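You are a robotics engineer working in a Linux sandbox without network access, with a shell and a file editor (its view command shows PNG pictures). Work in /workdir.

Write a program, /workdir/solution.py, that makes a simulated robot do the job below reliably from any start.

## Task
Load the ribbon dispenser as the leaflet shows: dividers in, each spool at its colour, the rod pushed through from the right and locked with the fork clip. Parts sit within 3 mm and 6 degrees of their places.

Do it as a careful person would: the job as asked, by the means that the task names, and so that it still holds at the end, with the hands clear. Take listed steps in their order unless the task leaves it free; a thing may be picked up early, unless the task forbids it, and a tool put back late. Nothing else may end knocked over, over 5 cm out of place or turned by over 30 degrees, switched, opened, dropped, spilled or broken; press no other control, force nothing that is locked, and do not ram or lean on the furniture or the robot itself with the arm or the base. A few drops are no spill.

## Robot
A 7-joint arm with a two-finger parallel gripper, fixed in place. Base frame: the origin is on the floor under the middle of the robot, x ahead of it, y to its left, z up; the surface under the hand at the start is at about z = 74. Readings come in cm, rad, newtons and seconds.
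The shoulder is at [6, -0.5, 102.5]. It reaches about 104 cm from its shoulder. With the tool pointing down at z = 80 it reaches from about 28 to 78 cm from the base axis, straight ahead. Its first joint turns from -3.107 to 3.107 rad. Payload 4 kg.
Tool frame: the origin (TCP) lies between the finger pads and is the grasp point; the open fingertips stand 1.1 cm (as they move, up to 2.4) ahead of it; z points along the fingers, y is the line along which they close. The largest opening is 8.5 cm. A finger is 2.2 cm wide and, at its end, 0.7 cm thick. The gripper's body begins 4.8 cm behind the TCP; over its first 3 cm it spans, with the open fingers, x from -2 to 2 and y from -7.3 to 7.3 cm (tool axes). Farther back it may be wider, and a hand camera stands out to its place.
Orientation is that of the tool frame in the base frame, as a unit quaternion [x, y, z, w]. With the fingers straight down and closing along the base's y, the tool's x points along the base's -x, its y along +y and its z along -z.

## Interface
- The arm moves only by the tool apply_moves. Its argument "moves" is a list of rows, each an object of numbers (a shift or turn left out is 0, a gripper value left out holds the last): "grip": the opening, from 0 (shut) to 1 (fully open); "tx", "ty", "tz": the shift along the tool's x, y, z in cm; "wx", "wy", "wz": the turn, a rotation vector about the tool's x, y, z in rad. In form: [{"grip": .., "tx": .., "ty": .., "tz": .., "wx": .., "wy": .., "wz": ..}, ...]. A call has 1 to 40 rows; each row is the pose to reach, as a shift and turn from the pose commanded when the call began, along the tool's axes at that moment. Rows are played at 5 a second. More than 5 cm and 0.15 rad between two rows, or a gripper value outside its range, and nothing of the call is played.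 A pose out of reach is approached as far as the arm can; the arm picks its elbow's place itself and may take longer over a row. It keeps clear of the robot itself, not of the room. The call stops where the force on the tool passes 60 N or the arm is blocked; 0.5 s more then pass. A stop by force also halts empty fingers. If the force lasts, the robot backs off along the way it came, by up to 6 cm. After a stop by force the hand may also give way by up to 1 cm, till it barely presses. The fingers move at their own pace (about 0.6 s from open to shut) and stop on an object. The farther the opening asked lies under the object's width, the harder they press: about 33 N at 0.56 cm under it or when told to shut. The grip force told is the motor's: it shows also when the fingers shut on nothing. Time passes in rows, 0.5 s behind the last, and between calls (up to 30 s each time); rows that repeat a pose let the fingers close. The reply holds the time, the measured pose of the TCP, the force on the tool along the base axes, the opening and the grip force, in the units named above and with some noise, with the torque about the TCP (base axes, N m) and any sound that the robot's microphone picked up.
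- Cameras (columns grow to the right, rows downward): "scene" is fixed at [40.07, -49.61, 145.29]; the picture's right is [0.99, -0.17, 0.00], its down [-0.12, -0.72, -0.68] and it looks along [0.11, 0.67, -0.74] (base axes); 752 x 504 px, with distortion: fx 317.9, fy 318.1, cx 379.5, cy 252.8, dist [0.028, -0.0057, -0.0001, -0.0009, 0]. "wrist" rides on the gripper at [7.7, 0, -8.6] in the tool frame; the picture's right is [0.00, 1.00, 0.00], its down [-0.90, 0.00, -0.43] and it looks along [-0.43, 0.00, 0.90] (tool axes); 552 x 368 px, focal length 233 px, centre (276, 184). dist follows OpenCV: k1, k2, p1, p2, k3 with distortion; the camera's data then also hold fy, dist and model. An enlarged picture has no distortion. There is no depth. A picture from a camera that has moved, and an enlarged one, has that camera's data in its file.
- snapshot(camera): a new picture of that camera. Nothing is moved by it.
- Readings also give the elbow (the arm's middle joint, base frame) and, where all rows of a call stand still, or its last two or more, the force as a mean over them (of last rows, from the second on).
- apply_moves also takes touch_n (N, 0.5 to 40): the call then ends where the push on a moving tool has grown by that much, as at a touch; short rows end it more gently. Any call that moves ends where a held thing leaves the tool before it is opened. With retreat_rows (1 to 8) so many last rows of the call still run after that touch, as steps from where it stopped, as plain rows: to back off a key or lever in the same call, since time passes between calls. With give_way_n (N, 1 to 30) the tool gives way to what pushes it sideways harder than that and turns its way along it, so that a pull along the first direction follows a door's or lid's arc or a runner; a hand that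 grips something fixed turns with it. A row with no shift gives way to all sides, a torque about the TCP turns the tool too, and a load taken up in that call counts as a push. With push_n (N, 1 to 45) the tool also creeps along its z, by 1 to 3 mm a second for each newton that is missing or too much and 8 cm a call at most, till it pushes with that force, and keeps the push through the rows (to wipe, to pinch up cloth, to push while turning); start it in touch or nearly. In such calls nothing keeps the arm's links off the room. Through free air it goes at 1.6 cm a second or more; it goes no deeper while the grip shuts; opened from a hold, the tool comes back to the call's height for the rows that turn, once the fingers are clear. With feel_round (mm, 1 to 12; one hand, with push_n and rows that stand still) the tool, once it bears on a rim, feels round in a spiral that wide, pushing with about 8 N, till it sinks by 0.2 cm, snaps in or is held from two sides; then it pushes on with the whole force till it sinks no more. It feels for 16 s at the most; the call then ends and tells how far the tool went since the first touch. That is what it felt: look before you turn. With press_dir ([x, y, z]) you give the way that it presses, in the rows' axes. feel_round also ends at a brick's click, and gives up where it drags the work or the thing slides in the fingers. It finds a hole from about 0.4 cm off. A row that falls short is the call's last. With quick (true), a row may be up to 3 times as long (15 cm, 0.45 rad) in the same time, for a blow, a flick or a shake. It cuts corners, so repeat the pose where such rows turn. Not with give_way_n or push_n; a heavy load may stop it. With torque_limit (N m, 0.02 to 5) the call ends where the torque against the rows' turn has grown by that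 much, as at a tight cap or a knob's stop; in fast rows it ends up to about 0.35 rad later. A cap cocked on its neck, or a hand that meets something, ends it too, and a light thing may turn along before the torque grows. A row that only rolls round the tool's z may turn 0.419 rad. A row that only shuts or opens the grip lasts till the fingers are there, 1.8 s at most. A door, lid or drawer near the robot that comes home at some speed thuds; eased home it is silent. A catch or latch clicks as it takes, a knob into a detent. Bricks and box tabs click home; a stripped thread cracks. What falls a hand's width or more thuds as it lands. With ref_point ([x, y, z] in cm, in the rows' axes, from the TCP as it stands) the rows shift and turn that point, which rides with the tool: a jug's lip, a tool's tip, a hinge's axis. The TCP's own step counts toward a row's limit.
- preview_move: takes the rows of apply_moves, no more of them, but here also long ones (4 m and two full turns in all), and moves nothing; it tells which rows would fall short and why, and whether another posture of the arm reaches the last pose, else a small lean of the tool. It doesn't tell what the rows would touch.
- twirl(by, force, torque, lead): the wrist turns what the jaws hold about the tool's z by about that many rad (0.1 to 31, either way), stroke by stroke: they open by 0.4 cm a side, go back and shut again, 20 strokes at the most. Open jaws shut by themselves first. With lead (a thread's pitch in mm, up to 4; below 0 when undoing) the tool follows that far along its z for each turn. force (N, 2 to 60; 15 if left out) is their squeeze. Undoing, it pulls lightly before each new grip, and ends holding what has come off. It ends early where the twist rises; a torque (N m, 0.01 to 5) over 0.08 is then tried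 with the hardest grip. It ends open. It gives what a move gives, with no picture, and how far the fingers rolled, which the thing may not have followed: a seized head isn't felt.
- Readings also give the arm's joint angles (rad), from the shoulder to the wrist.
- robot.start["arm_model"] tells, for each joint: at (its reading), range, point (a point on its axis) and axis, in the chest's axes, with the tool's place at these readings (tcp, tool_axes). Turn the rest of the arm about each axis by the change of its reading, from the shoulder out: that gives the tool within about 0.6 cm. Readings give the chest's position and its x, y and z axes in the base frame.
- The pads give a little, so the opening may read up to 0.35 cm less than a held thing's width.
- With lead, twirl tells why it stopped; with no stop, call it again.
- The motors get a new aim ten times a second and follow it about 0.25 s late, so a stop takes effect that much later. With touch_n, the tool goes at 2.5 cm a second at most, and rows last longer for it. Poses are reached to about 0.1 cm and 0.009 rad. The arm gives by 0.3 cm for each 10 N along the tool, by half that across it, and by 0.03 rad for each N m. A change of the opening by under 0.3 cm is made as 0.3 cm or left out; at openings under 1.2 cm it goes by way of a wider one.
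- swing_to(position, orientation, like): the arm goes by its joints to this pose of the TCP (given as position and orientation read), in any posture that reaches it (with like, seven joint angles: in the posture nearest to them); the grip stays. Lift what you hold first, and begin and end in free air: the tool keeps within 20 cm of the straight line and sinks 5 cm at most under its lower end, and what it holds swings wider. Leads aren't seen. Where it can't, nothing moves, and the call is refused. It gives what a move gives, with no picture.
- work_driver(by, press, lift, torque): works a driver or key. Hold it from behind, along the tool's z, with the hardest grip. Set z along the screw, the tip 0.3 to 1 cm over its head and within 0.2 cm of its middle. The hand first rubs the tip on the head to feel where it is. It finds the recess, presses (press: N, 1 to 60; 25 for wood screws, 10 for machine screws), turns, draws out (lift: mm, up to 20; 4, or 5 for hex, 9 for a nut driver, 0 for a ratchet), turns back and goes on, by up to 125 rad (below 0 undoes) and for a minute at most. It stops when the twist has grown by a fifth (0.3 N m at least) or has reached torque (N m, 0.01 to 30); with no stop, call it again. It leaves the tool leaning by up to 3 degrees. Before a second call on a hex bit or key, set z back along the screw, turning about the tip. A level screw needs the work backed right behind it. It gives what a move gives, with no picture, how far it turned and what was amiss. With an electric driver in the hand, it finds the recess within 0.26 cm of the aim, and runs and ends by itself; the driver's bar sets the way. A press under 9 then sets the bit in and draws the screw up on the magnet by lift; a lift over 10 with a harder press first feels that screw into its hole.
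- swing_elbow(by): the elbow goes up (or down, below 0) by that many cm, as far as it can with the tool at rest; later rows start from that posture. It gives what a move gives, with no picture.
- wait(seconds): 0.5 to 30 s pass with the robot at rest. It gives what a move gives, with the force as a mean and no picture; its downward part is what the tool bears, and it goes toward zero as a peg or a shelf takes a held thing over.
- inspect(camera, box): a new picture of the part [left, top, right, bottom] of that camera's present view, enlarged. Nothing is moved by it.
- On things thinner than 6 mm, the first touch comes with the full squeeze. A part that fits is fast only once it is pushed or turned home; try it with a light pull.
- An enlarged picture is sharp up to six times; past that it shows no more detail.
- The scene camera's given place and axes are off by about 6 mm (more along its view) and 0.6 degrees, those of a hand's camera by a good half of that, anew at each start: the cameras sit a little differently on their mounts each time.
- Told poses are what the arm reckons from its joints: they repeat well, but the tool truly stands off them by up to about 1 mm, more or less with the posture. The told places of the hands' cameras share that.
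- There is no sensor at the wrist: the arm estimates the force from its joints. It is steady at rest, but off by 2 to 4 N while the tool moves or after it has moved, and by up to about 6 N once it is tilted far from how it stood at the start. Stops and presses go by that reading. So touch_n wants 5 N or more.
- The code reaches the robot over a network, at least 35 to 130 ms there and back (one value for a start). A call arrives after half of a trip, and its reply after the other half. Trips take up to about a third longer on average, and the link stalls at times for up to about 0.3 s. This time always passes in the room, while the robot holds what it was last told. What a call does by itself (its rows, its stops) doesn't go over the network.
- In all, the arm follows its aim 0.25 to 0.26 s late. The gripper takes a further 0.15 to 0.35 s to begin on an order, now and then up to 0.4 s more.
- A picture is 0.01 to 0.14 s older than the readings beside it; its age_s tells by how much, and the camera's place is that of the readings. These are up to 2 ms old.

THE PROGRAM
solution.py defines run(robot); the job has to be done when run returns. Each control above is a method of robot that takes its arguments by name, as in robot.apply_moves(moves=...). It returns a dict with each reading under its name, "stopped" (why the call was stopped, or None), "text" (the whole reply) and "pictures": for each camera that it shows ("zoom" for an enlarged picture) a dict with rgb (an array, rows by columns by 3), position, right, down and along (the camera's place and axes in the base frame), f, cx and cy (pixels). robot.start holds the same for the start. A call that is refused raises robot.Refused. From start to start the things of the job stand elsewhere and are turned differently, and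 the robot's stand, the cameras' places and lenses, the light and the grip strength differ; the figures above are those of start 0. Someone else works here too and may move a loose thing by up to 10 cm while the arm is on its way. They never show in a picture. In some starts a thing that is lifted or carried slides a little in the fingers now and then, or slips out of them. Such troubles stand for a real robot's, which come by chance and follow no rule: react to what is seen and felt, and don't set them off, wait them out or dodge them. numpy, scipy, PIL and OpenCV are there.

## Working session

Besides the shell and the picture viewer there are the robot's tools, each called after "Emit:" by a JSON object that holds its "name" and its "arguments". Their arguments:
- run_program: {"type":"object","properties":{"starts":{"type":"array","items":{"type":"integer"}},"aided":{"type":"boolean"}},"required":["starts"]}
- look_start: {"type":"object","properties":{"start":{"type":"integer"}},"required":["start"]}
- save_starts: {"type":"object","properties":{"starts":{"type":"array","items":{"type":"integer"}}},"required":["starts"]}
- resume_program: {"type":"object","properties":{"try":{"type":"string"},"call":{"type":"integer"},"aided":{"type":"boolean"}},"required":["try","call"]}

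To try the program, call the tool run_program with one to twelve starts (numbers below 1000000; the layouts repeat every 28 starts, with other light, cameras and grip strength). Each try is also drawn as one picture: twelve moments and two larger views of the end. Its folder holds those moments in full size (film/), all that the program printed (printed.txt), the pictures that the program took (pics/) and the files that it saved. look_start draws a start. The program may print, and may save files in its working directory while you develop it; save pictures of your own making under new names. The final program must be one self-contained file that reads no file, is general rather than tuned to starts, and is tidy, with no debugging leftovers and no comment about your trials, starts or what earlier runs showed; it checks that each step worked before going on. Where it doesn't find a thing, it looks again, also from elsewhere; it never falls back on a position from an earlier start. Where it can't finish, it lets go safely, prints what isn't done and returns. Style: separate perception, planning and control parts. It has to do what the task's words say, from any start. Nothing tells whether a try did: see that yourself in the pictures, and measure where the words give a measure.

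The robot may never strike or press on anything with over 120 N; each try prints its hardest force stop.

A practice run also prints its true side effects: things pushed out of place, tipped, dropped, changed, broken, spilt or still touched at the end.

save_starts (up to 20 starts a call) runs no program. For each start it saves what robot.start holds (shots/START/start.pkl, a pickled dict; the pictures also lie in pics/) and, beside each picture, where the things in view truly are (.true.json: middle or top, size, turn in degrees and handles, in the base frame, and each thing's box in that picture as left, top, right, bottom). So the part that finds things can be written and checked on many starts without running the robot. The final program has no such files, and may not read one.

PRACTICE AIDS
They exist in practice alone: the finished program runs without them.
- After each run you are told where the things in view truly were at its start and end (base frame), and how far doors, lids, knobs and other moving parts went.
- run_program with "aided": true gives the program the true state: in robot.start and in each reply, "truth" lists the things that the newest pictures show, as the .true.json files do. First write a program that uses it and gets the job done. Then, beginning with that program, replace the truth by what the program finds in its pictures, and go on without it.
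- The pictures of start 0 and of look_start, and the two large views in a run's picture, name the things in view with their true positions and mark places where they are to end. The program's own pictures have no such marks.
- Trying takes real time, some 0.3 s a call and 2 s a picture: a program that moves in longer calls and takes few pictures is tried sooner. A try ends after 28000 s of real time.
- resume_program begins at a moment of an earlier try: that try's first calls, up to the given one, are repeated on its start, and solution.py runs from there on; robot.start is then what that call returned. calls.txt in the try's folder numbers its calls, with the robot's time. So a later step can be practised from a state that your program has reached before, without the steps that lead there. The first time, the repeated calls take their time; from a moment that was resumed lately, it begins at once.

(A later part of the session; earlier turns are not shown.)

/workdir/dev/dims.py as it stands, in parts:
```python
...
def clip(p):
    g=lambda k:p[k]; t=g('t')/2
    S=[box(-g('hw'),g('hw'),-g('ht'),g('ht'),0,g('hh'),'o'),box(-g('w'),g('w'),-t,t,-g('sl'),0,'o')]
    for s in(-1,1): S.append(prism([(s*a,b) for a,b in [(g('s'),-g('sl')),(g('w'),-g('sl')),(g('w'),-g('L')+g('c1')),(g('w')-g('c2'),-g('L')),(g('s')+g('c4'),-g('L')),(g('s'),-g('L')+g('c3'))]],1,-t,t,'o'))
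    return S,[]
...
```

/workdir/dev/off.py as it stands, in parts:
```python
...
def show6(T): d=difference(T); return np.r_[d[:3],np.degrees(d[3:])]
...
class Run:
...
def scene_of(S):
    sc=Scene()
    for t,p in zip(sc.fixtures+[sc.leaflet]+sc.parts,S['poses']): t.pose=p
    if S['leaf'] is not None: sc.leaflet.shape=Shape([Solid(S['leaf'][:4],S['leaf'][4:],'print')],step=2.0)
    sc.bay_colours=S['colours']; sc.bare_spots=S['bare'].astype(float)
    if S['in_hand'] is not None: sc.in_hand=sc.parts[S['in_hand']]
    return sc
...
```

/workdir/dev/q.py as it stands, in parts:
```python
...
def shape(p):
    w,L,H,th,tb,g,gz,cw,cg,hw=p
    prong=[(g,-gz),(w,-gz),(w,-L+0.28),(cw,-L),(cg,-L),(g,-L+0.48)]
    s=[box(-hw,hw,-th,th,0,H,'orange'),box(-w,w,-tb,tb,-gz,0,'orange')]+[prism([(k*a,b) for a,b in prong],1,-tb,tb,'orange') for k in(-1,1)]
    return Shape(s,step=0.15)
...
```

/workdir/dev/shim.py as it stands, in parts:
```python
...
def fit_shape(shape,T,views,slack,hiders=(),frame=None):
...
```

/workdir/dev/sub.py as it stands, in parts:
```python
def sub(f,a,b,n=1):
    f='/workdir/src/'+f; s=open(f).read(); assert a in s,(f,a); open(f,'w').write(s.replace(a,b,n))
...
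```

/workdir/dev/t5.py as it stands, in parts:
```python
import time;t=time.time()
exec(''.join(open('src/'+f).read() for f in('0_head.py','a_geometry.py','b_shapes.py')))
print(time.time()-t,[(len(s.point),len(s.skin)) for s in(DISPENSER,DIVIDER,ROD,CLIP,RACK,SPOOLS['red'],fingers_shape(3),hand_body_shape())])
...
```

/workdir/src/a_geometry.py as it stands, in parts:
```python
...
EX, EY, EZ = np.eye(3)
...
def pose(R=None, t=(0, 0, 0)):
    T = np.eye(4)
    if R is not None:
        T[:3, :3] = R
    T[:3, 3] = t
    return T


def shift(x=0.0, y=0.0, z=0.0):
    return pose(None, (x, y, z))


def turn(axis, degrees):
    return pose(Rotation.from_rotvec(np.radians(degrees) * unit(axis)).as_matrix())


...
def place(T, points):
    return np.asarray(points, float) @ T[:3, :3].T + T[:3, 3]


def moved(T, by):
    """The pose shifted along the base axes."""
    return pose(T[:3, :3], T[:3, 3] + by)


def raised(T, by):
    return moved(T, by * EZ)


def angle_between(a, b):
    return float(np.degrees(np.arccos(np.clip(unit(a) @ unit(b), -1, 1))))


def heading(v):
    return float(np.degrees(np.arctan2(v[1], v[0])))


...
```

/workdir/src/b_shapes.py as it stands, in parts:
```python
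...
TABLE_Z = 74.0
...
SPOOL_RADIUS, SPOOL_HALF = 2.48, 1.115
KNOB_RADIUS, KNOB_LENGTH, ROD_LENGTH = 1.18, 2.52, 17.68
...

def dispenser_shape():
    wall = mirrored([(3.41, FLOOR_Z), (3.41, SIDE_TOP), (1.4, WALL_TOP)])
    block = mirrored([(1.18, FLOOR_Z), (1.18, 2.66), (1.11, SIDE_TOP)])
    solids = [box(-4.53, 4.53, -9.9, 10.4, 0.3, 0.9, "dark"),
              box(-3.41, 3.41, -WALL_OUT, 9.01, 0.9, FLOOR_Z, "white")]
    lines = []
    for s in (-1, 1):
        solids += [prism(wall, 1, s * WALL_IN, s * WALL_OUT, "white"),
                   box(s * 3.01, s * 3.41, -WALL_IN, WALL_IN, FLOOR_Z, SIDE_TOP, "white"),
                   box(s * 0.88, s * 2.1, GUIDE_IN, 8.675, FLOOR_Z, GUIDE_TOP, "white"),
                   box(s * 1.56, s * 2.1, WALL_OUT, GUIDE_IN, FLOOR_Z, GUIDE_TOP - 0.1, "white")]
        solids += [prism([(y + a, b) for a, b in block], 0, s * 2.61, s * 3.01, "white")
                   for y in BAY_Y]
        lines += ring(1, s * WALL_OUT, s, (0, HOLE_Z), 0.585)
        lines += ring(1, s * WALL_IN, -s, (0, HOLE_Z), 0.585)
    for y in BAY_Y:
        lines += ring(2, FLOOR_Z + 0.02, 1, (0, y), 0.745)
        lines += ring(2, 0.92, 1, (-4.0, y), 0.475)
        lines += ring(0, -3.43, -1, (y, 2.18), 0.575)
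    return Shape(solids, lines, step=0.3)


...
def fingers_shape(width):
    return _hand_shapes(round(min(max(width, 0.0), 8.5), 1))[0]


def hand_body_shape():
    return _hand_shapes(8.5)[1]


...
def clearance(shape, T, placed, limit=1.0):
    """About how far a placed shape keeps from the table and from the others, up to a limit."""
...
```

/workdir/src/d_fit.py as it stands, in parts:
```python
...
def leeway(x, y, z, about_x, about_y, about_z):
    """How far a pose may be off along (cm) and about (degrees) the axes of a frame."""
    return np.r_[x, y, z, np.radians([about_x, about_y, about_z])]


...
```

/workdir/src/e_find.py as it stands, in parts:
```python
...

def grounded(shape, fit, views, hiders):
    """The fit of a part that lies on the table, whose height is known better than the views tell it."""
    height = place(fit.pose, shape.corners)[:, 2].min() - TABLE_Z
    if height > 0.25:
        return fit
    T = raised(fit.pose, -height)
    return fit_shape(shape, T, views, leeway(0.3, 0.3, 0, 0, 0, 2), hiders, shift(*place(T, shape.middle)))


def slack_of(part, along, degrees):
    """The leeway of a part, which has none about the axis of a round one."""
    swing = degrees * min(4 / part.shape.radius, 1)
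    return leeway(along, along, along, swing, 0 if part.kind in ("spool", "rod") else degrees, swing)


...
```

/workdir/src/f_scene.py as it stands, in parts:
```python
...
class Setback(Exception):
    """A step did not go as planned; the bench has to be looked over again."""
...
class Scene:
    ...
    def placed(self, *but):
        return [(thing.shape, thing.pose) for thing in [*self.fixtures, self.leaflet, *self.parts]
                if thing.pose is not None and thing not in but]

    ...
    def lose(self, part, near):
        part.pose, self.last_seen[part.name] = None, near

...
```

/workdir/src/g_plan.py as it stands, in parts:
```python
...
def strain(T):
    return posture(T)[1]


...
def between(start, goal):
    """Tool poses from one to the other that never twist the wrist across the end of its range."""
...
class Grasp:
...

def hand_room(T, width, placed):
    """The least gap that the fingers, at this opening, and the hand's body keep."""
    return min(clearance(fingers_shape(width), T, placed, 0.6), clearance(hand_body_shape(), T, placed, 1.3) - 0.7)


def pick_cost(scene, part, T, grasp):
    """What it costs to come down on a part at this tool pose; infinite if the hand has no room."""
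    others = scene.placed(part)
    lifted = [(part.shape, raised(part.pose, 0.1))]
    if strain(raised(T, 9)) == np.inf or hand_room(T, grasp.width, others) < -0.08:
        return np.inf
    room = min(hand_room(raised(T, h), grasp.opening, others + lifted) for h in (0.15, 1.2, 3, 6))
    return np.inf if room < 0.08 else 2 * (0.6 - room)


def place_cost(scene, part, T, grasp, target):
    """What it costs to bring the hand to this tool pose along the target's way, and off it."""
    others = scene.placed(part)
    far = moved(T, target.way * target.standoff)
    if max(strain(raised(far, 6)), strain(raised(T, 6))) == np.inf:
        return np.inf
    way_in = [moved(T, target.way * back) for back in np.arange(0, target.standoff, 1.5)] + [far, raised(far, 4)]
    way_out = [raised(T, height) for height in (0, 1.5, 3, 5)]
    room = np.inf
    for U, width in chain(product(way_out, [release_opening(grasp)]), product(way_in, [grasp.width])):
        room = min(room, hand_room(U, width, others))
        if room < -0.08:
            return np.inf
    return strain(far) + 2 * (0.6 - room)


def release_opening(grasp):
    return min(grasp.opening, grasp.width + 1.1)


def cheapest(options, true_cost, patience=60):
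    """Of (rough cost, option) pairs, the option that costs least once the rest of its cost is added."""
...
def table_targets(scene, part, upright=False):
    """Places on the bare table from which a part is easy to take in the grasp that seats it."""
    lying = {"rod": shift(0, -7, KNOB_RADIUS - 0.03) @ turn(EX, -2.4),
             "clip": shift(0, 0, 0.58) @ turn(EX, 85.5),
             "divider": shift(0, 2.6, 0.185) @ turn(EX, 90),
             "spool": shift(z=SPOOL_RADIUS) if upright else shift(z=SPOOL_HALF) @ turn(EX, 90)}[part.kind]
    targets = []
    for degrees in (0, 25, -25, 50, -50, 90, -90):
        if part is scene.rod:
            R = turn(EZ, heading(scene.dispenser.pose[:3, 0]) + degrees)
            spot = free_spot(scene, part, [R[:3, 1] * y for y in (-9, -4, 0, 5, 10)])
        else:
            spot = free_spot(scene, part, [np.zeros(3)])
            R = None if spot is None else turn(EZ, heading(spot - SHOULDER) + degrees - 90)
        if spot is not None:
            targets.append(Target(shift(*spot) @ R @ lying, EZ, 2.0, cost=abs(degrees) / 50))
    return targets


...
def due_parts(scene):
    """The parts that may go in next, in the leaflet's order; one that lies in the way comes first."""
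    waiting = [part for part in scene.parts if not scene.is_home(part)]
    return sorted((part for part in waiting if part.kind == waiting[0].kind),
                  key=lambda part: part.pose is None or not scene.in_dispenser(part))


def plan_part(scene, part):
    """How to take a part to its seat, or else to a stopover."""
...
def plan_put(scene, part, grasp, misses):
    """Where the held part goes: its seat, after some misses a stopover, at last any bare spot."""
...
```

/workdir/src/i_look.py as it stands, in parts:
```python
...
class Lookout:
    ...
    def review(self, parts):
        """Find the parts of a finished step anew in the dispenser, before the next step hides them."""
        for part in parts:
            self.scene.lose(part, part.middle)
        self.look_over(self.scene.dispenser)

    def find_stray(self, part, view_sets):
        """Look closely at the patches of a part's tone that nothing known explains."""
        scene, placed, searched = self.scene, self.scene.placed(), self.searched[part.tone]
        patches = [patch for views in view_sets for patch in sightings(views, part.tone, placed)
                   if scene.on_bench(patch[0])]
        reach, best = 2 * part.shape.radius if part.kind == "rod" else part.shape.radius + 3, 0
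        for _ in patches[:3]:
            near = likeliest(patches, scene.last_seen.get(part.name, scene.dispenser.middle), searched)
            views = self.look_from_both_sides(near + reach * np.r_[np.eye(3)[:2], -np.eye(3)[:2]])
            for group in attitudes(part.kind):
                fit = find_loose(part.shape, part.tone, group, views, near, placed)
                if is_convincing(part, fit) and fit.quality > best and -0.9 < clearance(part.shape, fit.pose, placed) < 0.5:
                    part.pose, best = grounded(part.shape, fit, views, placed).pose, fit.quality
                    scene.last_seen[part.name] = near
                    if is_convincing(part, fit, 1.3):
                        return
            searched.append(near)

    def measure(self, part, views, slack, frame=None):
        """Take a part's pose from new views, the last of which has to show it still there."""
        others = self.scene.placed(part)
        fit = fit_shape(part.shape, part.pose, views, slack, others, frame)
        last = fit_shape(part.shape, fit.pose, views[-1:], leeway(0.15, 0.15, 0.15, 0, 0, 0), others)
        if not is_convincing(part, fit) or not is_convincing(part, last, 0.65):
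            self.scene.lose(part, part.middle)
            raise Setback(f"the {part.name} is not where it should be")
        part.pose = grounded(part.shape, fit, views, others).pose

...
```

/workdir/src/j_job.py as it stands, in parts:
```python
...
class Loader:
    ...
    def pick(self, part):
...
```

```bash
cd /workdir && cat src/c_views.py src/d_fit.py && cat dev/sub.py && cat dev/off.py
```

```text
# --------------------------------------------------------------------------
# Perception, part 1: pictures of the hand's camera and the tones in them
# --------------------------------------------------------------------------

CAMERA_MOUNT = pose(np.array([[0, 1, 0], [-0.9023, 0, -0.4311], [-0.4311, 0, 0.9023]]).T,
                    (7.7, 0, -8.6))
WOOD_RGB = np.array([190, 150, 95]) / 255
# tone: (hue from, hue to, saturation from, saturation to), under a light that shows WOOD_RGB
CHROMA = {"red": (-9, 10, 0.5, 2), "orange": (11, 38, 0.48, 2), "yellow": (41, 66, 0.54, 2),
          "green": (85, 165, 0.3, 2), "blue": (195, 250, 0.4, 2), "pink": (-50, -3, 0.2, 0.6),
          "wood": (22, 52, 0.31, 0.68)}
VAGUE_TONES = ("mixed", "metal")


def ramp(x, zero, one):
    return np.clip((x - zero) / (one - zero), 0, 1)


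def wood_gains(rgb):
    """Channel gains that give the table, which fills most of the picture, its usual colour."""
    pixels = cv2.blur(rgb[:220], (5, 5)).reshape(-1, 3) / 255
    red, green, blue = pixels.T
    woody = (red > 0.25) & (blue < 0.85 * red) & (blue > 0.2 * red) & (green > 1.08 * blue)
    if woody.mean() < 0.1:
        return np.ones(3)
    unclipped = woody & (red <= max(0.93, np.percentile(red[woody], 10)))
    gains = np.median(WOOD_RGB / WOOD_RGB[1] * green[unclipped, None] / pixels[unclipped], axis=0)
    return gains * WOOD_RGB[1] / np.median(green[woody])


def edge_directions(image, faint):
    """Two layers that tell the direction of the edge at each pixel, whichever side is brighter."""
    gx, gy = (np.atleast_3d(cv2.Sobel(image, cv2.CV_32F, k, 1 - k, scale=1 / 8)) for k in (1, 0))
    xx, yy, xy = (gx * gx).sum(2), (gy * gy).sum(2), (gx * gy).sum(2)
    return np.dstack([xx - yy, 2 * xy]) / (xx + yy + faint ** 2)[..., None]


class View:
    """One picture, with the places of the camera and of the hand when it was taken."""

    def __init__(self, image, focal, centre, tool, width, mount):
        self.image, self.focal, self.centre = image, focal, np.asarray(centre, float)
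        self.tool, self.width, self.camera = tool, width, tool @ mount
        self.size = np.array(image.shape[1::-1])
        self._tones = {}

    @property
    def eye(self):
        return self.camera[:3, 3]

    @property
    def hand(self):
        return fingers_shape(self.width), self.tool

    def project(self, points):
        p = place(inv(self.camera), points)
        return self.centre + self.focal * p[..., :2] / np.maximum(p[..., 2:], 0.1)

    def shows(self, pixels, border=3):
        return np.all((pixels > border) & (pixels < self.size - 1 - border), axis=-1)

    def at_height(self, pixel, z):
        """The point at height z that is seen in this pixel."""
        ray = self.camera[:3, :3] @ np.r_[(pixel - self.centre) / self.focal, 1]
        return self.eye + ray * (z - self.eye[2]) / min(ray[2], -0.05)

    def pixels_per_cm(self, point):
        return self.focal / max(place(inv(self.camera), point)[2], 1.0)

    def reduced(self, factor):
        if factor > 0.9:
            return self
        image = cv2.resize(self.image, None, fx=factor, fy=factor, interpolation=cv2.INTER_AREA)
        return View(image, self.focal * factor, (self.centre + 0.5) * factor - 0.5,
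                    self.tool, self.width, inv(self.tool) @ self.camera)

    @cached_property
    def shades(self):
        """The picture on a scale on which edges count alike in light and in shade."""
        return np.sqrt(cv2.GaussianBlur(self.image, (0, 0), 0.7) + 0.02)

    @cached_property
    def hsv(self):
        return cv2.split(cv2.cvtColor(cv2.GaussianBlur(self.image, (0, 0), 0.7), cv2.COLOR_RGB2HSV))

    @cached_property
    def grain(self):
        return edge_directions(self.shades, 0.025)

    def tone(self, name):
        """How much each pixel looks like this tone, from 0 to 1."""
        if name not in self._tones:
            self._tones[name] = self._likeness(name).astype(np.float32)
        return self._tones[name]

    def _likeness(self, name):
        hue, saturation, value = self.hsv
        if name in CHROMA:
            first, last, least, most = CHROMA[name]
            off = np.abs((hue - (first + last) / 2 + 180) % 360 - 180) - (last - first) / 2
            like = (ramp(off, 2.5, -2.5) * ramp(saturation, least - 0.05, least + 0.05)
                    * ramp(saturation, most + 0.05, most - 0.05) * ramp(value, 0.1, 0.2))
            if name == "orange":  # redder and richer than wood, which itself grows so in the shade
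                warmth = (saturation - 0.5) / 0.1 + (35 - hue) / 4
                return like * ramp(warmth - 3 * ramp(value, 0.72, 0.5), 0.9, 1.7)
            return like * (1 - self.tone("orange")) if name == "wood" else like
        plain = ramp(saturation * ramp(value, 0.05, 0.3), 0.42, 0.3)
        if name == "black":
            return plain * ramp(value, 0.52, 0.34)
        if name in ("grey", "dark"):
            return ramp(saturation, 0.32, 0.22) * ramp(value, 0.1, 0.2) * ramp(value, 0.95, 0.8)
        if name == "white":
            return ramp(saturation, 0.38, 0.28) * ramp(value, 0.45, 0.65)
        return 1 - self.tone("wood")

    def paint(self, shape, T, canvas=None, origin=(0, 0), value=lambda solid: 1):
        """Draw a placed shape's solids, the far ones first."""
        canvas = np.zeros(self.image.shape[:2], np.uint8) if canvas is None else canvas
        eye = place(inv(T), self.eye)
        for solid in sorted(shape.solids, key=lambda s: -np.abs(s.middle - eye) @ (0.001, 0.001, 1)):
            pixels = np.clip(self.project(place(T, solid.corners)) - origin, -2000, 2000)
            hull = cv2.convexHull(np.round(pixels * 8).astype(np.int32))
            cv2.fillConvexPoly(canvas, hull, value(solid), shift=3)
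        return canvas

    def sample(self, layer, pixels):
        pixels = pixels.astype(np.float32)
        return cv2.remap(layer, pixels[..., 0], pixels[..., 1], cv2.INTER_LINEAR,
                         borderMode=cv2.BORDER_REPLICATE)

    def unhidden(self, points, hiders):
        """Which of the points lie in the picture, clear of the hand and the placed shapes?"""
        seen = self.shows(self.project(points))
        for shape, T in [self.hand, *hiders]:
            if seen.any():
                back = inv(T)
                seen[seen] = ~shape.blocks(place(back, points[seen]), place(back, self.eye))
        return seen


# --------------------------------------------------------------------------
# Perception, part 2: fitting a shape's edges to pictures
# --------------------------------------------------------------------------

class Trace:
    """The visible edges of a placed shape in one view, and the steps of shade across them."""

    def __init__(self, view, shape, T, hiders, most=500):
        self.view = view
        towards = place(inv(T), view.eye) - shape.point
        first, second = (np.sum(n * towards, 1) > 0 for n in (shape.n1, shape.n2))
        outline = (first != second) & shape.convex
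        drawn = np.where(shape.sharp, first | second | (~shape.convex & (shape.tone != "line")), outline)
        index = np.flatnonzero(drawn & view.shows(view.project(place(T, shape.point))))
        index = index[np.random.default_rng(0).permutation(len(index))[:2 * most]]
        lifted = place(T, shape.point[index] + 0.04 * shape.away[index])
        index = index[view.unhidden(lifted, [(shape, T), *hiders])][:most]
        self.points, self.outline, self.tone = place(T, shape.point[index]), outline[index], shape.tone[index]
        self.pixels = view.project(self.points)
        along, away = (view.project(place(T, shape.point[index] + 0.01 * d[index])) - self.pixels
                       for d in (shape.along, shape.away))
        self.normal = unit(along)[:, ::-1] * (1, -1)
        self.normal[np.sum(self.normal * away, 1) < 0] *= -1

    def __len__(self):
        return len(self.points)

    def slopes(self, frame):
        """Pixels that each edge moves for a small shift and turn of the shape in this frame."""
        R = self.view.camera[:3, :3]
        p = (self.points - self.view.eye) @ R
        pull = np.c_[self.normal, -np.sum(self.normal * p[:, :2], 1) / p[:, 2]]
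        pull = (pull * self.view.focal / p[:, 2:]) @ R.T @ frame[:3, :3]
        return np.c_[pull, np.cross(place(inv(frame), self.points), pull)]

    def steps(self, reach, count):
        """Offsets and strengths of the clearest steps within reach pixels of each edge."""
        offsets = np.arange(-reach - 3, reach + 4)
        line = self.pixels[:, None] + offsets[:, None] * self.normal[:, None]
        aside = self.normal[:, None, ::-1] * (1, -1)
        shades = sum(self.view.sample(self.view.shades, line + k * aside) for k in (-2, 0, 2)) / 3
        rise = np.linalg.norm(shades[:, 2:] - shades[:, :-2], axis=2)[:, 1:-1]
        before, middle, after = rise[:, :-2], rise[:, 1:-1], rise[:, 2:]
        peak = (middle > before) & (middle >= after) & self.view.shows(line[:, 3:-3], 1)
        where = offsets[3:-3] + (after - before) / np.maximum(4 * middle - 2 * (before + after), 1e-6) * peak
        strength = peak * middle ** 2 / (middle ** 2 + 0.05 ** 2)
        for tone in set(self.tone[self.outline]) - set(VAGUE_TONES):
            rows = self.outline & (self.tone == tone)
            likeness = self.view.sample(self.view.tone(tone), line[rows])
            strength[rows] *= (0.4 + 0.6 * likeness[:, :-6]) * (1 - 0.25 * likeness[:, 6:])
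        best = np.argsort(-strength, axis=1)[:, :count]
        return np.take_along_axis(where, best, 1), np.take_along_axis(strength, best, 1)


def search_steps(slopes, where, strength, reach):
    """The motion, within -1 to 1 on each axis, that lays most edges on steps."""
    rng = np.random.default_rng(0)
    grid, rows = np.arange(-reach, reach + 0.5, 0.5), np.arange(len(slopes))
    size = np.sqrt(np.mean(slopes ** 2, axis=0))
    trials = rng.uniform(-1, 1, (2500, len(size))) * rng.uniform(0.3, 1, (2500, 1)) ** 0.5
    for blur in np.geomspace(max(reach / 8, 1.5), 1.0, 5):
        table = np.max(strength[..., None] * np.exp(-0.5 * ((grid - where[..., None]) / blur) ** 2), axis=1)
        columns = np.clip(np.round((trials @ slopes.T + reach) * 2), 0, len(grid) - 1).astype(int)
        score = table[rows, columns].mean(1) * (1 - 0.04 * np.sum(trials ** 2, 1))
        leaders = trials[np.argsort(-score)[:40]]
        scatter = np.minimum(0.8 * blur / np.maximum(size, 1e-6), 0.25)
        trials = np.clip(np.repeat(leaders, 25, 0) + rng.normal(size=(1000, len(size))) * scatter, -1, 1)
        trials[::25] = leaders
    return leaders[0] * (size > 0)


def settle_steps(slopes, where, strength, so_far):
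    """A robust least squares motion onto the nearest steps, held back by what was known."""
    motion, rows = np.zeros(slopes.shape[1]), np.arange(len(slopes))
    for blur in (2.0, 1.5, 1.2, 1.0, 0.8, 0.8):
        pull = strength * np.exp(-0.5 * ((where - (slopes @ motion)[:, None]) / blur) ** 2)
        best = pull.argmax(1)
        weighted = slopes * pull[rows, best, None] / 4
        motion = np.linalg.solve(weighted.T @ slopes + np.eye(len(motion)),
                                 weighted.T @ where[rows, best] - so_far)
    return motion


def leeway(x, y, z, about_x, about_y, about_z):
    """How far a pose may be off along (cm) and about (degrees) the axes of a frame."""
    return np.r_[x, y, z, np.radians([about_x, about_y, about_z])]


@dataclass
class Fit:
    pose: np.ndarray
    edges: float = 0.0
    tones: float = 0.0
    seen: float = 0.0

    @property
    def quality(self):
        return self.edges * self.tones


def judge(shape, T, views, hiders=()):
    """How well do the outline and the tones of a placed shape agree with the views?"""
    hits, likeness, areas, whole = [], [], [], 1e-6
    for view in views:
        trace = Trace(view, shape, T, hiders)
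        if trace.outline.any():
            where, strength = trace.steps(4, 3)
            blur = max(1.2, 0.04 * view.pixels_per_cm(T[:3, 3]))
            hits += list(np.max(strength * np.exp(-0.5 * (where / blur) ** 2), axis=1)[trace.outline])
        eye = place(inv(T), view.eye)
        area = np.sum(unit(eye - shape.skin) * shape.skin_normal, 1)
        lifted = shape.skin + 0.03 * shape.skin_normal
        front = (area > 0) & ~np.isin(shape.skin_tone, VAGUE_TONES)
        front[front] = ~shape.blocks(lifted[front], eye)
        whole += area[front].sum()
        front[front] = view.unhidden(place(T, lifted[front]), hiders)
        for tone in set(shape.skin_tone[front]):
            rows = front & (shape.skin_tone == tone)
            likeness += list(view.sample(view.tone(tone), view.project(place(T, shape.skin[rows]))[None])[0])
            areas += list(area[rows])
    if len(hits) < 8 or len(areas) < 3:
        return Fit(T)
    return Fit(T, float(np.mean(hits)), float(np.average(likeness, weights=areas)), sum(areas) / whole)


def fit_shape(shape, T, views, slack, hiders=(), frame=None):
    """Move a placed shape onto its edges in the views, within a slack about its middle or a frame."""
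    frame = T @ shift(*shape.middle) if frame is None else frame
    local, so_far = inv(frame) @ T, np.zeros(6)
    for share in (1.0, 0.3, 0, 0):
        traces = [t for t in (Trace(v, shape, frame @ local, hiders, 250 if share else 500)
                              for v in views) if len(t)]
        if sum(map(len, traces)) < 12:
            return Fit(T)
        slopes = np.vstack([t.slopes(frame) for t in traces]) * slack
        reach = int(np.clip(share * np.percentile(np.linalg.norm(slopes, axis=1), 90) + 3, 5, 70))
        where, strength = map(np.vstack, zip(*(t.steps(reach, 7) for t in traces)))
        if share:
            motion = share * search_steps(share * slopes, where, strength, reach)
        else:
            motion = settle_steps(slopes, where, strength, so_far)
        frame, so_far = frame @ nudge(motion * slack), so_far + motion
    return judge(shape, frame @ local, views, hiders)


def calibrate_mount(mount, dispenser, views, hiders):
    """The camera's true place on the hand and the dispenser's pose, from views with the hand turned apart."""
    slack = np.r_[leeway(0.4, 0.4, 0.5, 0.5, 0.5, 0.5), leeway(0.5, 0.5, 0, 0.15, 0.15, 2)]
    so_far, dispenser = np.zeros(12), on_table(dispenser)
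    apparent = [fit_shape(DISPENSER, dispenser, [view], leeway(1.2, 1.2, 1.2, 0.7, 0.7, 2), hiders) for view in views]
    for reach in (None, 8, 5, 5, 5):
        traces = [Trace(view, DISPENSER, dispenser, hiders) for view in views]
        slopes = np.vstack([np.c_[-t.slopes(t.view.camera), t.slopes(dispenser)] for t in traces]) * slack
        if reach is None:
            offsets = [t.slopes(dispenser) @ difference(inv(dispenser) @ fit.pose) for t, fit in zip(traces, apparent)]
            weighted = slopes.T * np.repeat([fit.edges ** 8 for fit in apparent], [len(t) for t in traces])
            motion = np.linalg.solve(weighted @ slopes + np.eye(12), weighted @ np.concatenate(offsets))
        else:
            motion = settle_steps(slopes, *map(np.vstack, zip(*(t.steps(reach, 7) for t in traces))), so_far)
        so_far += motion
        mount, dispenser = mount @ nudge((motion * slack)[:6]), dispenser @ nudge((motion * slack)[6:])
        for view in views:
            view.camera = view.tool @ mount
    return mount, dispenser
def sub(f,a,b,n=1):
    f='/workdir/src/'+f; s=open(f).read(); assert a in s,(f,a); open(f,'w').write(s.replace(a,b,n))
def between(f,a,b,new):
    f='/workdir/src/'+f; s=open(f).read(); i=s.index(a); j=s.index(b,i+1) if b else len(s); open(f,'w').write(s[:i]+new+s[j:])
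"""offline helpers"""
import glob,json,sys,time,pickle,os
sys.path.insert(0,'/workdir')
exec(''.join(open(f).read() for f in sorted(glob.glob('/workdir/src/*.py'))))
from PIL import Image
np.set_printoptions(precision=2,suppress=True,linewidth=160)
def load(png,width=8.5,gains=None,mount=CAMERA_MOUNT,tool=None):
    j=json.load(open(png[:-4]+'.json')); rgb=np.array(Image.open(png).convert('RGB'))
    cam=pose(Rotation.from_matrix(np.c_[j['right'],j['down'],j['along']]).as_matrix(),j['position'])
    if gains is None: gains=wood_gains(rgb)
    v=View((rgb*gains/255).astype(np.float32),j['f'],(j['cx']-.5,j['cy']-.5),cam@inv(CAMERA_MOUNT) if tool is None else tool,width,mount); v.gains=gains
    return v
def overlay(view,items,scale=1,hiders=()):
    im=cv2.resize(np.clip(view.image*255,0,255).astype(np.uint8),None,fx=scale,fy=scale,interpolation=cv2.INTER_CUBIC)
    cols=[(0,255,0),(255,0,255),(0,255,255),(255,255,0),(255,0,0)]
    for k,(s,T) in enumerate(items):
        t=Trace(view,s,T,[h for h in list(hiders)+list(items) if h[1] is not T],2000)
        for p in (t.pixels+.5)*scale-.5: cv2.circle(im,(int(p[0]*8),int(p[1]*8)),7,cols[k%5],-1,cv2.LINE_AA,3)
    return im
def sheet(ims,cols,out='/workdir/pics/m1.png'):
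    h=max(i.shape[0] for i in ims); w=max(i.shape[1] for i in ims); rows=(len(ims)+cols-1)//cols
    S=np.zeros((rows*h,cols*w,3),np.uint8)
    for k,i in enumerate(ims): S[k//cols*h:k//cols*h+i.shape[0],k%cols*w:k%cols*w+i.shape[1]]=i
    Image.fromarray(S).save(out)
def show6(T): d=difference(T); return np.r_[d[:3],np.degrees(d[3:])]
def tone_picture(v):
    pal=dict(wood=(120,90,40),white=(255,255,255),grey=(110,130,150),black=(0,0,0),red=(255,0,0),orange=(255,140,0),yellow=(255,255,0),green=(0,200,0),blue=(0,0,255),pink=(255,130,220))
    L=np.stack([v.tone(t)*(1.05 if t=='black' else 1) for t in pal]+[np.full(v.image.shape[:2],0.4)]); return np.array(list(pal.values())+[(0,255,255)],np.uint8)[L.argmax(0)]
SH=dict(dispenser=DISPENSER,divider=DIVIDER,rod=ROD,clip=CLIP,rack=RACK,spool_rest=SPOOL_REST,rod_rest=ROD_REST,**SPOOLS)
class Run:
    def __init__(s,name):
        s.dir=glob.glob(f'/workdir/runs/{name}*')[0]; s.d=pickle.load(open(s.dir+'/dev.pkl','rb'))
        s.files=[f for f in sorted(glob.glob(s.dir+'/pics/*.png'),key=lambda f:int(os.path.basename(f).split('_')[0])) if not os.path.basename(f).startswith('000_')]
        s.files=s.files[-len(s.d['views']):] if len(s.files)>len(s.d['views']) else s.files
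    def view(s,k,mount=None):
        m=s.d['views'][k]; return load(s.files[k],m['width'],m['gains'],m['mount'] if mount is None else mount,m['tool'])
    def fit(s,n):
        f=dict(s.d['fits'][n]); f['shape']=SH[f['shape']]; f['hiders']=[(SH[a],T) for a,T in f['hiders'] if a in SH]; f['vs']=[s.view(k) for k in f['views']]; return f
    def show(s,n,scale=1,both=False):
        f=s.fit(n); return [overlay(v,[(f['shape'],f['pose'])]+([(f['shape'],f['T'])] if both else []),scale,f['hiders']) for v in f['vs']]
    def refit(s,n,slack=None):
        f=s.fit(n); return fit_shape(f['shape'],f['T'],f['vs'],f['slack'] if slack is None else slack,f['hiders'],f['frame'])
def scene_of(S):
    sc=Scene()
    for t,p in zip(sc.fixtures+[sc.leaflet]+sc.parts,S['poses']): t.pose=p
    if S['leaf'] is not None: sc.leaflet.shape=Shape([Solid(S['leaf'][:4],S['leaf'][4:],'print')],step=2.0)
    sc.bay_colours=S['colours']; sc.bare_spots=S['bare'].astype(float)
    if S['in_hand'] is not None: sc.in_hand=sc.parts[S['in_hand']]
    return sc
def state(R,call): return [s for s in R.d['states'] if s['call']==call][-1]
```

```bash
cd /workdir && python3 - <<'EOF'
exec(open('dev/sub.py').read())
# lying poses shared by perception and planning
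sub('b_shapes.py','''

def dispenser_shape():''','''LYING = {"divider": shift(0, 2.6, 0.185) @ turn(EX, 90), "spool": shift(z=SPOOL_HALF) @ turn(EX, 90),
         "rod": shift(0, -7, KNOB_RADIUS - 0.03) @ turn(EX, -2.4), "clip": shift(0, 0, 0.58) @ turn(EX, 85.5)}


def dispenser_shape():''')
between('g_plan.py','    lying = {"rod"','    targets = []\n','''    lying = shift(z=SPOOL_RADIUS) if upright else LYING[part.kind]
''')
between('e_find.py','def grounded','def slack_of','''def laid_flat(part, T):
    """The pose in which a flat part lies on the table that is nearest to this one."""
    flat = turn(EZ, heading(T[:3, 2]) + 90) @ LYING[part.kind] @ turn(EZ, 0 if T[2, 1] > 0 else 180)
    x, y, _ = place(T, part.shape.middle) - place(flat, part.shape.middle)
    return shift(x, y, TABLE_Z) @ flat


def grounded(part, T, views, hiders):
    """The pose of a part on the table; its height, and its tilt if it lies free, are surer than the views."""
    flat, height = laid_flat(part, T), place(T, part.shape.corners)[:, 2].min() - TABLE_Z
    lies_free = abs(T[2, 1]) > 0.96 and clearance(part.shape, raised(flat, 0.4), hiders) > 0.35
    if height > (0.8 if lies_free else 0.25):
        return T
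    T = flat if lies_free else raised(T, -height)
    return fit_shape(part.shape, T, views, leeway(0.3, 0.3, 0, 0, 0, 2), hiders, shift(*place(T, part.shape.middle))).pose


''')
sub('i_look.py','grounded(part.shape, fit, views, placed).pose','grounded(part, fit.pose, views, placed)')
sub('i_look.py','grounded(part.shape, fit, views, others).pose','grounded(part, fit.pose, views, others)')
sub('i_look.py','''            self.scene.lose(part, part.middle)
            raise Setback(f"the {part.name} is not where''','''            self.searched[part.tone].append(part.middle)
            self.scene.lose(part, part.middle)
            raise Setback(f"the {part.name} is not where''')
between('g_plan.py','def hand_room','def pick_cost','''def hand_room(T, width, placed, margin=0.7):
    """The least gap that the fingers keep at this opening, or that the hand's body keeps beyond a margin."""
    return min(clearance(fingers_shape(width), T, placed, 0.6),
               clearance(hand_body_shape(), T, placed, 0.6 + margin) - margin)


''')
between('g_plan.py','def place_cost','def release_opening','''def place_cost(scene, part, T, grasp, target):
    """What it costs to bring the hand to this tool pose along the target's way, and off it."""
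    others, margin = scene.placed(part), 0.25 if part is scene.in_hand else 0.7
    hover = 0.0  # how far over the table the part hangs when the fingers touch it
    if target.fixture is None:
        hover = max(-hand_room(T, grasp.width, []), -hand_room(T, release_opening(grasp), []), 0)
    T = raised(T, hover)
    far = moved(T, target.way * target.standoff)
    if max(strain(raised(far, 6)), strain(raised(T, 6))) == np.inf:
        return np.inf
    way_in = [moved(T, target.way * back) for back in np.arange(0, target.standoff, 1.5)] + [far, raised(far, 4)]
    way_out = [raised(T, height) for height in (0, 1.5, 3, 5)]
    room = np.inf
    for U, width in chain(product(way_out, [release_opening(grasp)]), product(way_in, [grasp.width])):
        room = min(room, hand_room(U, width, others, margin))
        if room < -0.08:
            return np.inf
    return strain(far) + 2 * (0.6 - room) + 8 * hover


''')
EOF
sed -n 1,30p src/b_shapes.py | tail -12; cat dev/shim.py | head -120; ls runs | tail -30
```

```text
RACK_Y = [4.5 * k for k in (-2, -1, 0, 1, 2)]
REST_FLOOR, RACK_TOP, ROD_REST_Z = 0.59, 1.76, 2.45
DIVIDER_TOP, SPOOL_SEAT_Z, SPOOL_REST_Z = 5.4, 3.98, 3.05
SPOOL_RADIUS, SPOOL_HALF = 2.48, 1.115
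KNOB_RADIUS, KNOB_LENGTH, ROD_LENGTH = 1.18, 2.52, 17.68
CLIP_HEAD, CLIP_BLADE, CLIP_Y = 1.61, 4.72, 7.97
LYING = {"divider": shift(0, 2.6, 0.185) @ turn(EX, 90), "spool": shift(z=SPOOL_HALF) @ turn(EX, 90),
         "rod": shift(0, -7, KNOB_RADIUS - 0.03) @ turn(EX, -2.4), "clip": shift(0, 0, 0.58) @ turn(EX, 85.5)}


def dispenser_shape():
    wall = mirrored([(3.41, FLOOR_Z), (3.41, SIDE_TOP), (1.4, WALL_TOP)])


# ---------------- dev shim (not part of the solution) ----------------
import pickle as _pk, time as _tm, traceback as _tb
_LOG=open('log.txt','w'); _VIEWS=[]; _STATE=[]; _L=[None]; _N=[0]
def _log(*a): print(*a,file=_LOG,flush=True)
def _s6(T):
    if T is None: return 'None'
    d=difference(T); return '[%.2f %.2f %.2f | %.1f %.1f %.1f]'%(*d[:3],*np.degrees(d[3:]))
def _name(shape):
    for k,v in list(globals().items())+list(SPOOLS.items()):
        if v is shape and k[0]!='_': return k.lower()
    return '?'
_ov=Camera._view
def _view(self,p):
    v=_ov(self,p); v.k=len(_VIEWS); _VIEWS.append(dict(tool=v.tool,width=v.width,mount=self.mount,gains=self.gains,call=_N[0])); return v
Camera._view=_view
_of=fit_shape; _FITS=[]
def fit_shape(shape,T,views,slack,hiders=(),frame=None):
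    f=_of(shape,T,views,slack,hiders,frame); import sys; who=sys._getframe(1).f_code.co_name
    if who=='<listcomp>': who=sys._getframe(2).f_code.co_name
    ks=[getattr(v,'k',-1) for v in views]
    _FITS.append(dict(who=who,shape=_name(shape),T=T,views=ks,slack=slack,hiders=[(_name(s),U) for s,U in hiders],frame=frame,pose=f.pose,q=(f.edges,f.tones,f.seen)))
    if who not in('find_fixture','find_loose','find_seated','grounded'):
        F=T@shift(*shape.middle) if frame is None else frame
        _log('   fit#%d'%(len(_FITS)-1),who,_name(shape),ks,'d',_s6(inv(F)@f.pose@inv(T)@F),'e%.2f t%.2f s%.2f'%(f.edges,f.tones,f.seen))
    return f
def _wrapfit(n):
    o=globals()[n]
    def w(*a,**k):
        f=o(*a,**k)
        if f.pose is not None: _log('  ',n,getattr(a[0],'name',None) or _name(a[0]),'#%d'%(len(_FITS)-1),_s6(f.pose),'e%.2f t%.2f s%.2f'%(f.edges,f.tones,f.seen))
        return f
    globals()[n]=w
for _n in('find_fixture','find_loose','find_seated'): _wrapfit(_n)
def _snap(tag):
    L=_L[0]; sc=L.scene
    _STATE.append(dict(tag=tag,call=_N[0],poses=[t.pose for t in sc.fixtures+[sc.leaflet]+sc.parts],leaf=None if sc.leaflet.shape is None else sc.leaflet.shape.corners,
        colours=sc.bay_colours,in_hand=None if sc.in_hand is None else sc.parts.index(sc.in_hand),bare=sc.bare_spots.astype(np.int8),mount=L.camera.mount,gains=L.camera.gains,aim=L.arm.aim,
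        grasp=None if L.grasp is None else dict(L.grasp.__dict__)))
def _wrap(cls,n,show=lambda *a:'',snap=False):
    o=getattr(cls,n)
    def w(self,*a,**k):
        if snap: _snap(n)
        _log('%s @%d t%.0f'%(n,_N[0],_L[0].arm.reading['time']),show(*a))
        try: return o(self,*a,**k)
        except Setback as e:
            if not hasattr(e,'told'): e.told=1; _log('SETBACK @%d'%_N[0],e)
            raise
    setattr(cls,n,w)
_wrap(Lookout,'take_stock'); _wrap(Lookout,'review'); _wrap(Loader,'draw_rod_out'); _wrap(Loader,'finish',snap=True); _wrap(Loader,'press_clip',snap=True)
_wrap(Loader,'pick',lambda p:p.name,True)
_opp=plan_part
def plan_part(sc,p):
    import sys; t=_tm.process_time(); pl=_opp(sc,p)
    if sys._getframe(1).f_code.co_name=='pick':
        _snap('plan')
        if pl: _log('   plan w%.1f o%.1f c%.1f tool %s lean %.0f final %s cpu %.1f'%(pl.grasp.width,pl.grasp.opening,pl.grasp.cost,_s6(pl.pick@inv(HAND_DOWN))[:18],angle_between(pl.pick[:3,2],-EZ),pl.target.is_final,_tm.process_time()-t))
    return pl
_onp=next_part
def next_part(sc):
    try: return _onp(sc)
    except Setback as e: _snap('next'); _log('SETBACK @%d'%_N[0],e); raise
_wrap(Loader,'put',lambda p:p.name,True); _wrap(Loader,'let_go',lambda p,t:'lean %.0f left %s'%(angle_between(_L[0].arm.pose[:3,2],-EZ),_s6(inv(t.pose)@_L[0].arm.pose@inv(_L[0].grasp.tool))))
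_og=Arm.glide
def _glide(self,*p,**k):
    r=_og(self,*p,**k)
    if r!='done': _log('   glide @%d'%_N[0],r,'off',np.round((self.pose-p[-1])[:3,3],2),'F',self.reading['force'],'' if r=='touch' else self.reading['text'][-260:].replace('\n',' '))
    return r
Arm.glide=_glide
class _R:
    def __init__(s,r): s._r=r; s.start=r.start; s.Refused=r.Refused
    def __getattr__(s,n):
        f=getattr(s._r,n)
        def w(**k):
            _N[0]+=1; o=f(**k)
            for l in o['text'].split('\n'):
                if any(x in l for x in('sound','heard','click','thud')): _log('   SOUND @%d'%_N[0],l[:100])
            if n=='swing_to': _log('   swing @%d'%_N[0])
            return o
        return w
_oi=Loader.__init__
def _init(self,robot):
    _oi(self,robot); _L[0]=self
    if globals().get('_RESUME'): _restore(self,_pk.loads(bytes.fromhex(_RESUME)),robot)
Loader.__init__=_init
def _restore(L,S,robot):
    sc=L.scene; A=lambda v:None if v is None else np.array(v)
    for t,p in zip(sc.fixtures+[sc.leaflet]+sc.parts,S['poses']): t.pose=A(p)
    if S['leaf'] is not None: sc.leaflet.shape=Shape([Solid(S['leaf'][:4],S['leaf'][4:],'print')],step=2.0)
    sc.bay_colours=S['colours']; sc.bare_spots=np.frombuffer(S['bare'],np.int8).reshape(-1,3).astype(float); L.camera.mount=A(S['mount']); L.camera.gains=A(S['gains']); L.arm.aim=A(S['aim'])
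    _N[0]=S['call']; L.camera.snapshot()
    if S['in_hand'] is not None:
        sc.in_hand=sc.parts[S['in_hand']]; g=dict(S['grasp']); g['tool']=A(g['tool']); L.hold(inv(g['tool']),Grasp(**g))
    L.in_doubt=False
    while L.to_review and sc.are_home(L.to_review[0]): L.to_review.pop(0)
_orun=run
def run(robot):
    import builtins,collections
    said=collections.Counter(); globals()['print']=lambda *a,**k: builtins.print(*a,**k) if k else said.update([' '.join(map(str,a)).replace('Looking again: the ','')])
    try: _orun(_R(robot))
    except Exception: builtins.print(_tb.format_exc()[-700:]); _log(_tb.format_exc())
    finally:
        builtins.print(' | '.join(k+('x%d'%n if n>1 else '') for k,n in said.items()))
        _log('cpu %.0f calls %d pics %d'%(_tm.process_time(),_N[0],len(_VIEWS)))
        _pk.dump(dict(views=_VIEWS,fits=_FITS,states=_STATE),open('dev.pkl','wb'))

MOST_STEPS=50
015_start5
015_start7
016_start20
016_start26
016_start27
016_start5
017_start5
018_start12
018_start18
018_start27
018_start33
019_start33
021_start30
021_start46
021_start50
021_start55
022_start31
022_start32
022_start37
022_start45
022_start49
022_start51
022_start52
022_start53
023_start32
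023_start33
023_start37
023_start50
023_start51
023_start55
```

```bash
cd /workdir && cat > /tmp/t1.py <<'EOF'
exec(open('/workdir/dev/off.py').read())
for name in ('021_start55','023_start55'):
    R=Run(name)
    for S in R.d['states']:
        if S['tag']=='put' and S['in_hand']==10:
            sc=scene_of(S); g=Grasp(**S['grasp']); t=time.time()
            try:
                tg=plan_put(sc,sc.clip,g,0); T=tg.pose@g.tool
                print(name,S['call'],'cost',round(g.cost,2),g.to_seat,'final' if tg.is_final else 'table','lean %.0f'%angle_between(T[:3,2],-EZ),'hover %.2f'%-hand_room(T,g.width,[]),'%.1fs'%(time.time()-t))
            except Setback as e: print(name,S['call'],e)
        if S['tag']=='plan' and all(p is not None for p in S['poses'][5:]) :
            sc=scene_of(S)
            if due_parts(sc)==[sc.clip]:
                t=time.time(); pl=plan_part(sc,sc.clip)
                print('  plan',S['call'],show6(sc.clip.pose), pl and (round(pl.grasp.cost,2),pl.target.is_final,round(angle_between(pl.pick[:3,2],-EZ))),'%.1fs'%(time.time()-t))
EOF
python3 /tmp/t1.py; grep -n "clip" runs/023_start55/log.txt | head -60
```

```text
  plan 261 [73.17 14.24 74.78 82.06 15.7  17.39] (4, False, 7) 3.0s
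021_start55 268 cost 4 False table lean 5 hover -0.10 2.8s
  plan 279 [ 56.05 -14.03  74.58  57.86 -78.07 -83.83] (0.5, True, 41) 0.2s
021_start55 286 cost 0.5 True final lean 47 hover -0.60 0.2s
  plan 297 [ 56.07 -14.17  74.59  59.05 -77.21 -83.04] (0.5, True, 41) 0.2s
021_start55 304 cost 0.5 True final lean 46 hover -0.60 0.2s
  plan 315 [ 56.19 -14.12  74.59  58.87 -77.4  -82.99] (0.5, True, 41) 0.2s
021_start55 322 cost 0.5 True table lean 40 hover -0.37 2.8s
  plan 333 [ 56.25 -14.2   74.58  58.72 -77.58 -82.88] (0.5, True, 41) 0.2s
021_start55 340 cost 0.5 True table lean 40 hover -0.35 2.7s
  plan 351 [ 56.39 -14.12  74.58  58.52 -77.36 -82.76] (0.75, True, 46) 0.2s
021_start55 358 cost 0.75 True final lean 36 hover -0.60 0.2s
  plan 252 [73.19 14.29 74.66 84.67 14.   19.84] (4, False, 6) 3.1s
023_start55 259 cost 4 False table lean 6 hover 0.14 2.8s
023_start55 279 cost 4 False table lean 6 hover 0.14 2.8s
023_start55 299 cost 4 False table lean 6 hover 0.14 2.7s
023_start55 319 cost 4 False table lean 6 hover 0.14 2.8s
023_start55 339 cost 4 False table lean 6 hover 0.14 2.8s
023_start55 359 cost 4 False table lean 6 hover 0.14 2.8s
023_start55 379 cost 4 False table lean 6 hover 0.14 2.8s
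  plan 411 [58.6   2.61 75.38 67.26 71.96 71.94] (2.25, False, 0) 2.9s
023_start55 418 cost 2.25 False table lean 2 hover 0.09 2.6s
023_start55 438 cost 2.25 False table lean 2 hover 0.09 2.6s
023_start55 458 cost 2.25 False table lean 2 hover 0.09 2.6s
  plan 490 [ 51.02  24.49  74.9   52.88 105.88  90.4 ] (1.5, False, 25) 2.6s
023_start55 497 cost 1.5 False table lean 11 hover -0.29 2.9s
  plan 508 [ 56.03 -14.06  74.76 -45.32 -87.86  98.27] (0.5, True, 38) 0.3s
25:   find_loose clip #69 [73.15 14.23 74.78 | 82.6 12.4 20.7] e0.70 t0.99 s1.00
194:pick @248 t391 clip
195:   fit#194 measure clip [88, 89] d [0.04 -0.23 -0.07 | 2.3 0.3 -1.2] e0.62 t1.00 s1.00
196:   fit#195 measure clip [89] d [0.01 -0.10 0.02 | -0.0 0.0 0.0] e0.74 t1.00 s1.00
198:   fit#197 measure clip [88, 89, 90] d [0.01 -0.00 -0.02 | -0.0 -0.0 -0.0] e0.58 t0.99 s1.00
199:   fit#198 measure clip [90] d [0.03 0.12 0.09 | -0.0 -0.0 0.0] e0.62 t0.99 s1.00
200:   fit#200 measure_held clip [91] d [-0.05 -0.07 -0.06 | -3.9 0.0 -0.8] e0.68 t0.98 s1.00
201:put @259 t410 clip
202:SETBACK @259 there is no room for the clip
216:put @279 t442 clip
217:SETBACK @279 there is no room for the clip
231:put @299 t472 clip
232:SETBACK @299 there is no room for the clip
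246:put @319 t501 clip
247:SETBACK @319 there is no room for the clip
261:put @339 t530 clip
262:SETBACK @339 there is no room for the clip
276:put @359 t559 clip
277:SETBACK @359 there is no room for the clip
291:put @379 t587 clip
292:SETBACK @379 there is no room for the clip
309:   find_loose clip #375 [58.58 2.58 75.39 | 67.2 71.8 72.0] e0.62 t0.92 s1.00
310:pick @407 t624 clip
311:   fit#376 measure clip [165, 166] d [0.03 -0.01 0.02 | 0.1 -0.0 -0.0] e0.67 t0.97 s1.00
312:   fit#377 measure clip [166] d [-0.01 -0.02 0.02 | -0.0 0.0 -0.0] e0.67 t0.96 s1.00
314:   fit#378 measure clip [165, 166, 167] d [0.01 -0.01 -0.01 | -0.0 0.0 0.0] e0.64 t0.96 s1.00
315:   fit#379 measure clip [167] d [-0.03 0.08 0.10 | 0.0 -0.0 0.0] e0.78 t0.93 s0.98
316:   fit#380 measure_held clip [168] d [-0.00 -0.03 -0.18 | -0.2 2.1 -0.7] e0.71 t0.98 s1.00
317:put @418 t642 clip
318:SETBACK @418 there is no room for the clip
332:put @438 t671 clip
333:SETBACK @438 there is no room for the clip
347:put @458 t699 clip
348:SETBACK @458 there is no room for the clip
365:   find_loose clip #459 [51.04 24.48 74.86 | 52.8 106.3 90.0] e0.56 t0.98 s1.00
366:pick @486 t740 clip
367:   fit#461 measure clip [202, 203] d [0.02 -0.11 0.03 | -0.4 0.0 0.2] e0.65 t0.99 s1.00
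368:   fit#462 measure clip [203] d [0.02 0.06 -0.01 | 0.0 0.0 0.0] e0.57 t0.98 s1.00
370:   fit#464 measure clip [202, 203, 204] d [0.00 -0.01 -0.08 | -0.0 -0.0 -0.0] e0.60 t0.98 s1.00
371:   fit#465 measure clip [204] d [-0.03 -0.01 -0.08 | -0.0 -0.0 0.0] e0.72 t1.00 s1.00
372:   fit#467 measure_held clip [205] d [-0.06 -0.02 0.15 | 0.8 0.3 -0.5] e0.68 t1.00 s1.00
373:put @497 t758 clip
376:   fit#468 measure clip [206] d [-0.03 0.14 0.00 | 0.9 -0.1 -2.1] e0.56 t1.00 s1.00
377:   fit#469 measure clip [206] d [-0.00 -0.00 0.00 | -0.0 0.0 -0.0] e0.56 t1.00 s1.00
378:pick @504 t777 clip
379:   fit#471 measure clip [207, 208] d [0.03 0.06 -0.09 | 1.2 0.1 1.7] e0.55 t0.92 s1.00
380:   fit#472 measure clip [208] d [-0.03 0.11 0.02 | 0.0 -0.0 -0.0] e0.62 t0.85 s1.00
382:   fit#474 measure clip [207, 208, 209] d [-0.02 -0.00 -0.11 | -0.0 0.0 -0.3] e0.54 t0.94 s1.00
383:   fit#475 measure clip [209] d [0.00 0.04 0.15 | 0.0 -0.0 0.0] e0.56 t0.99 s1.00
384:   fit#477 measure_held clip [210] d [0.18 -0.01 0.22 | 0.2 -1.8 -0.3] e0.74 t0.99 s1.00
```

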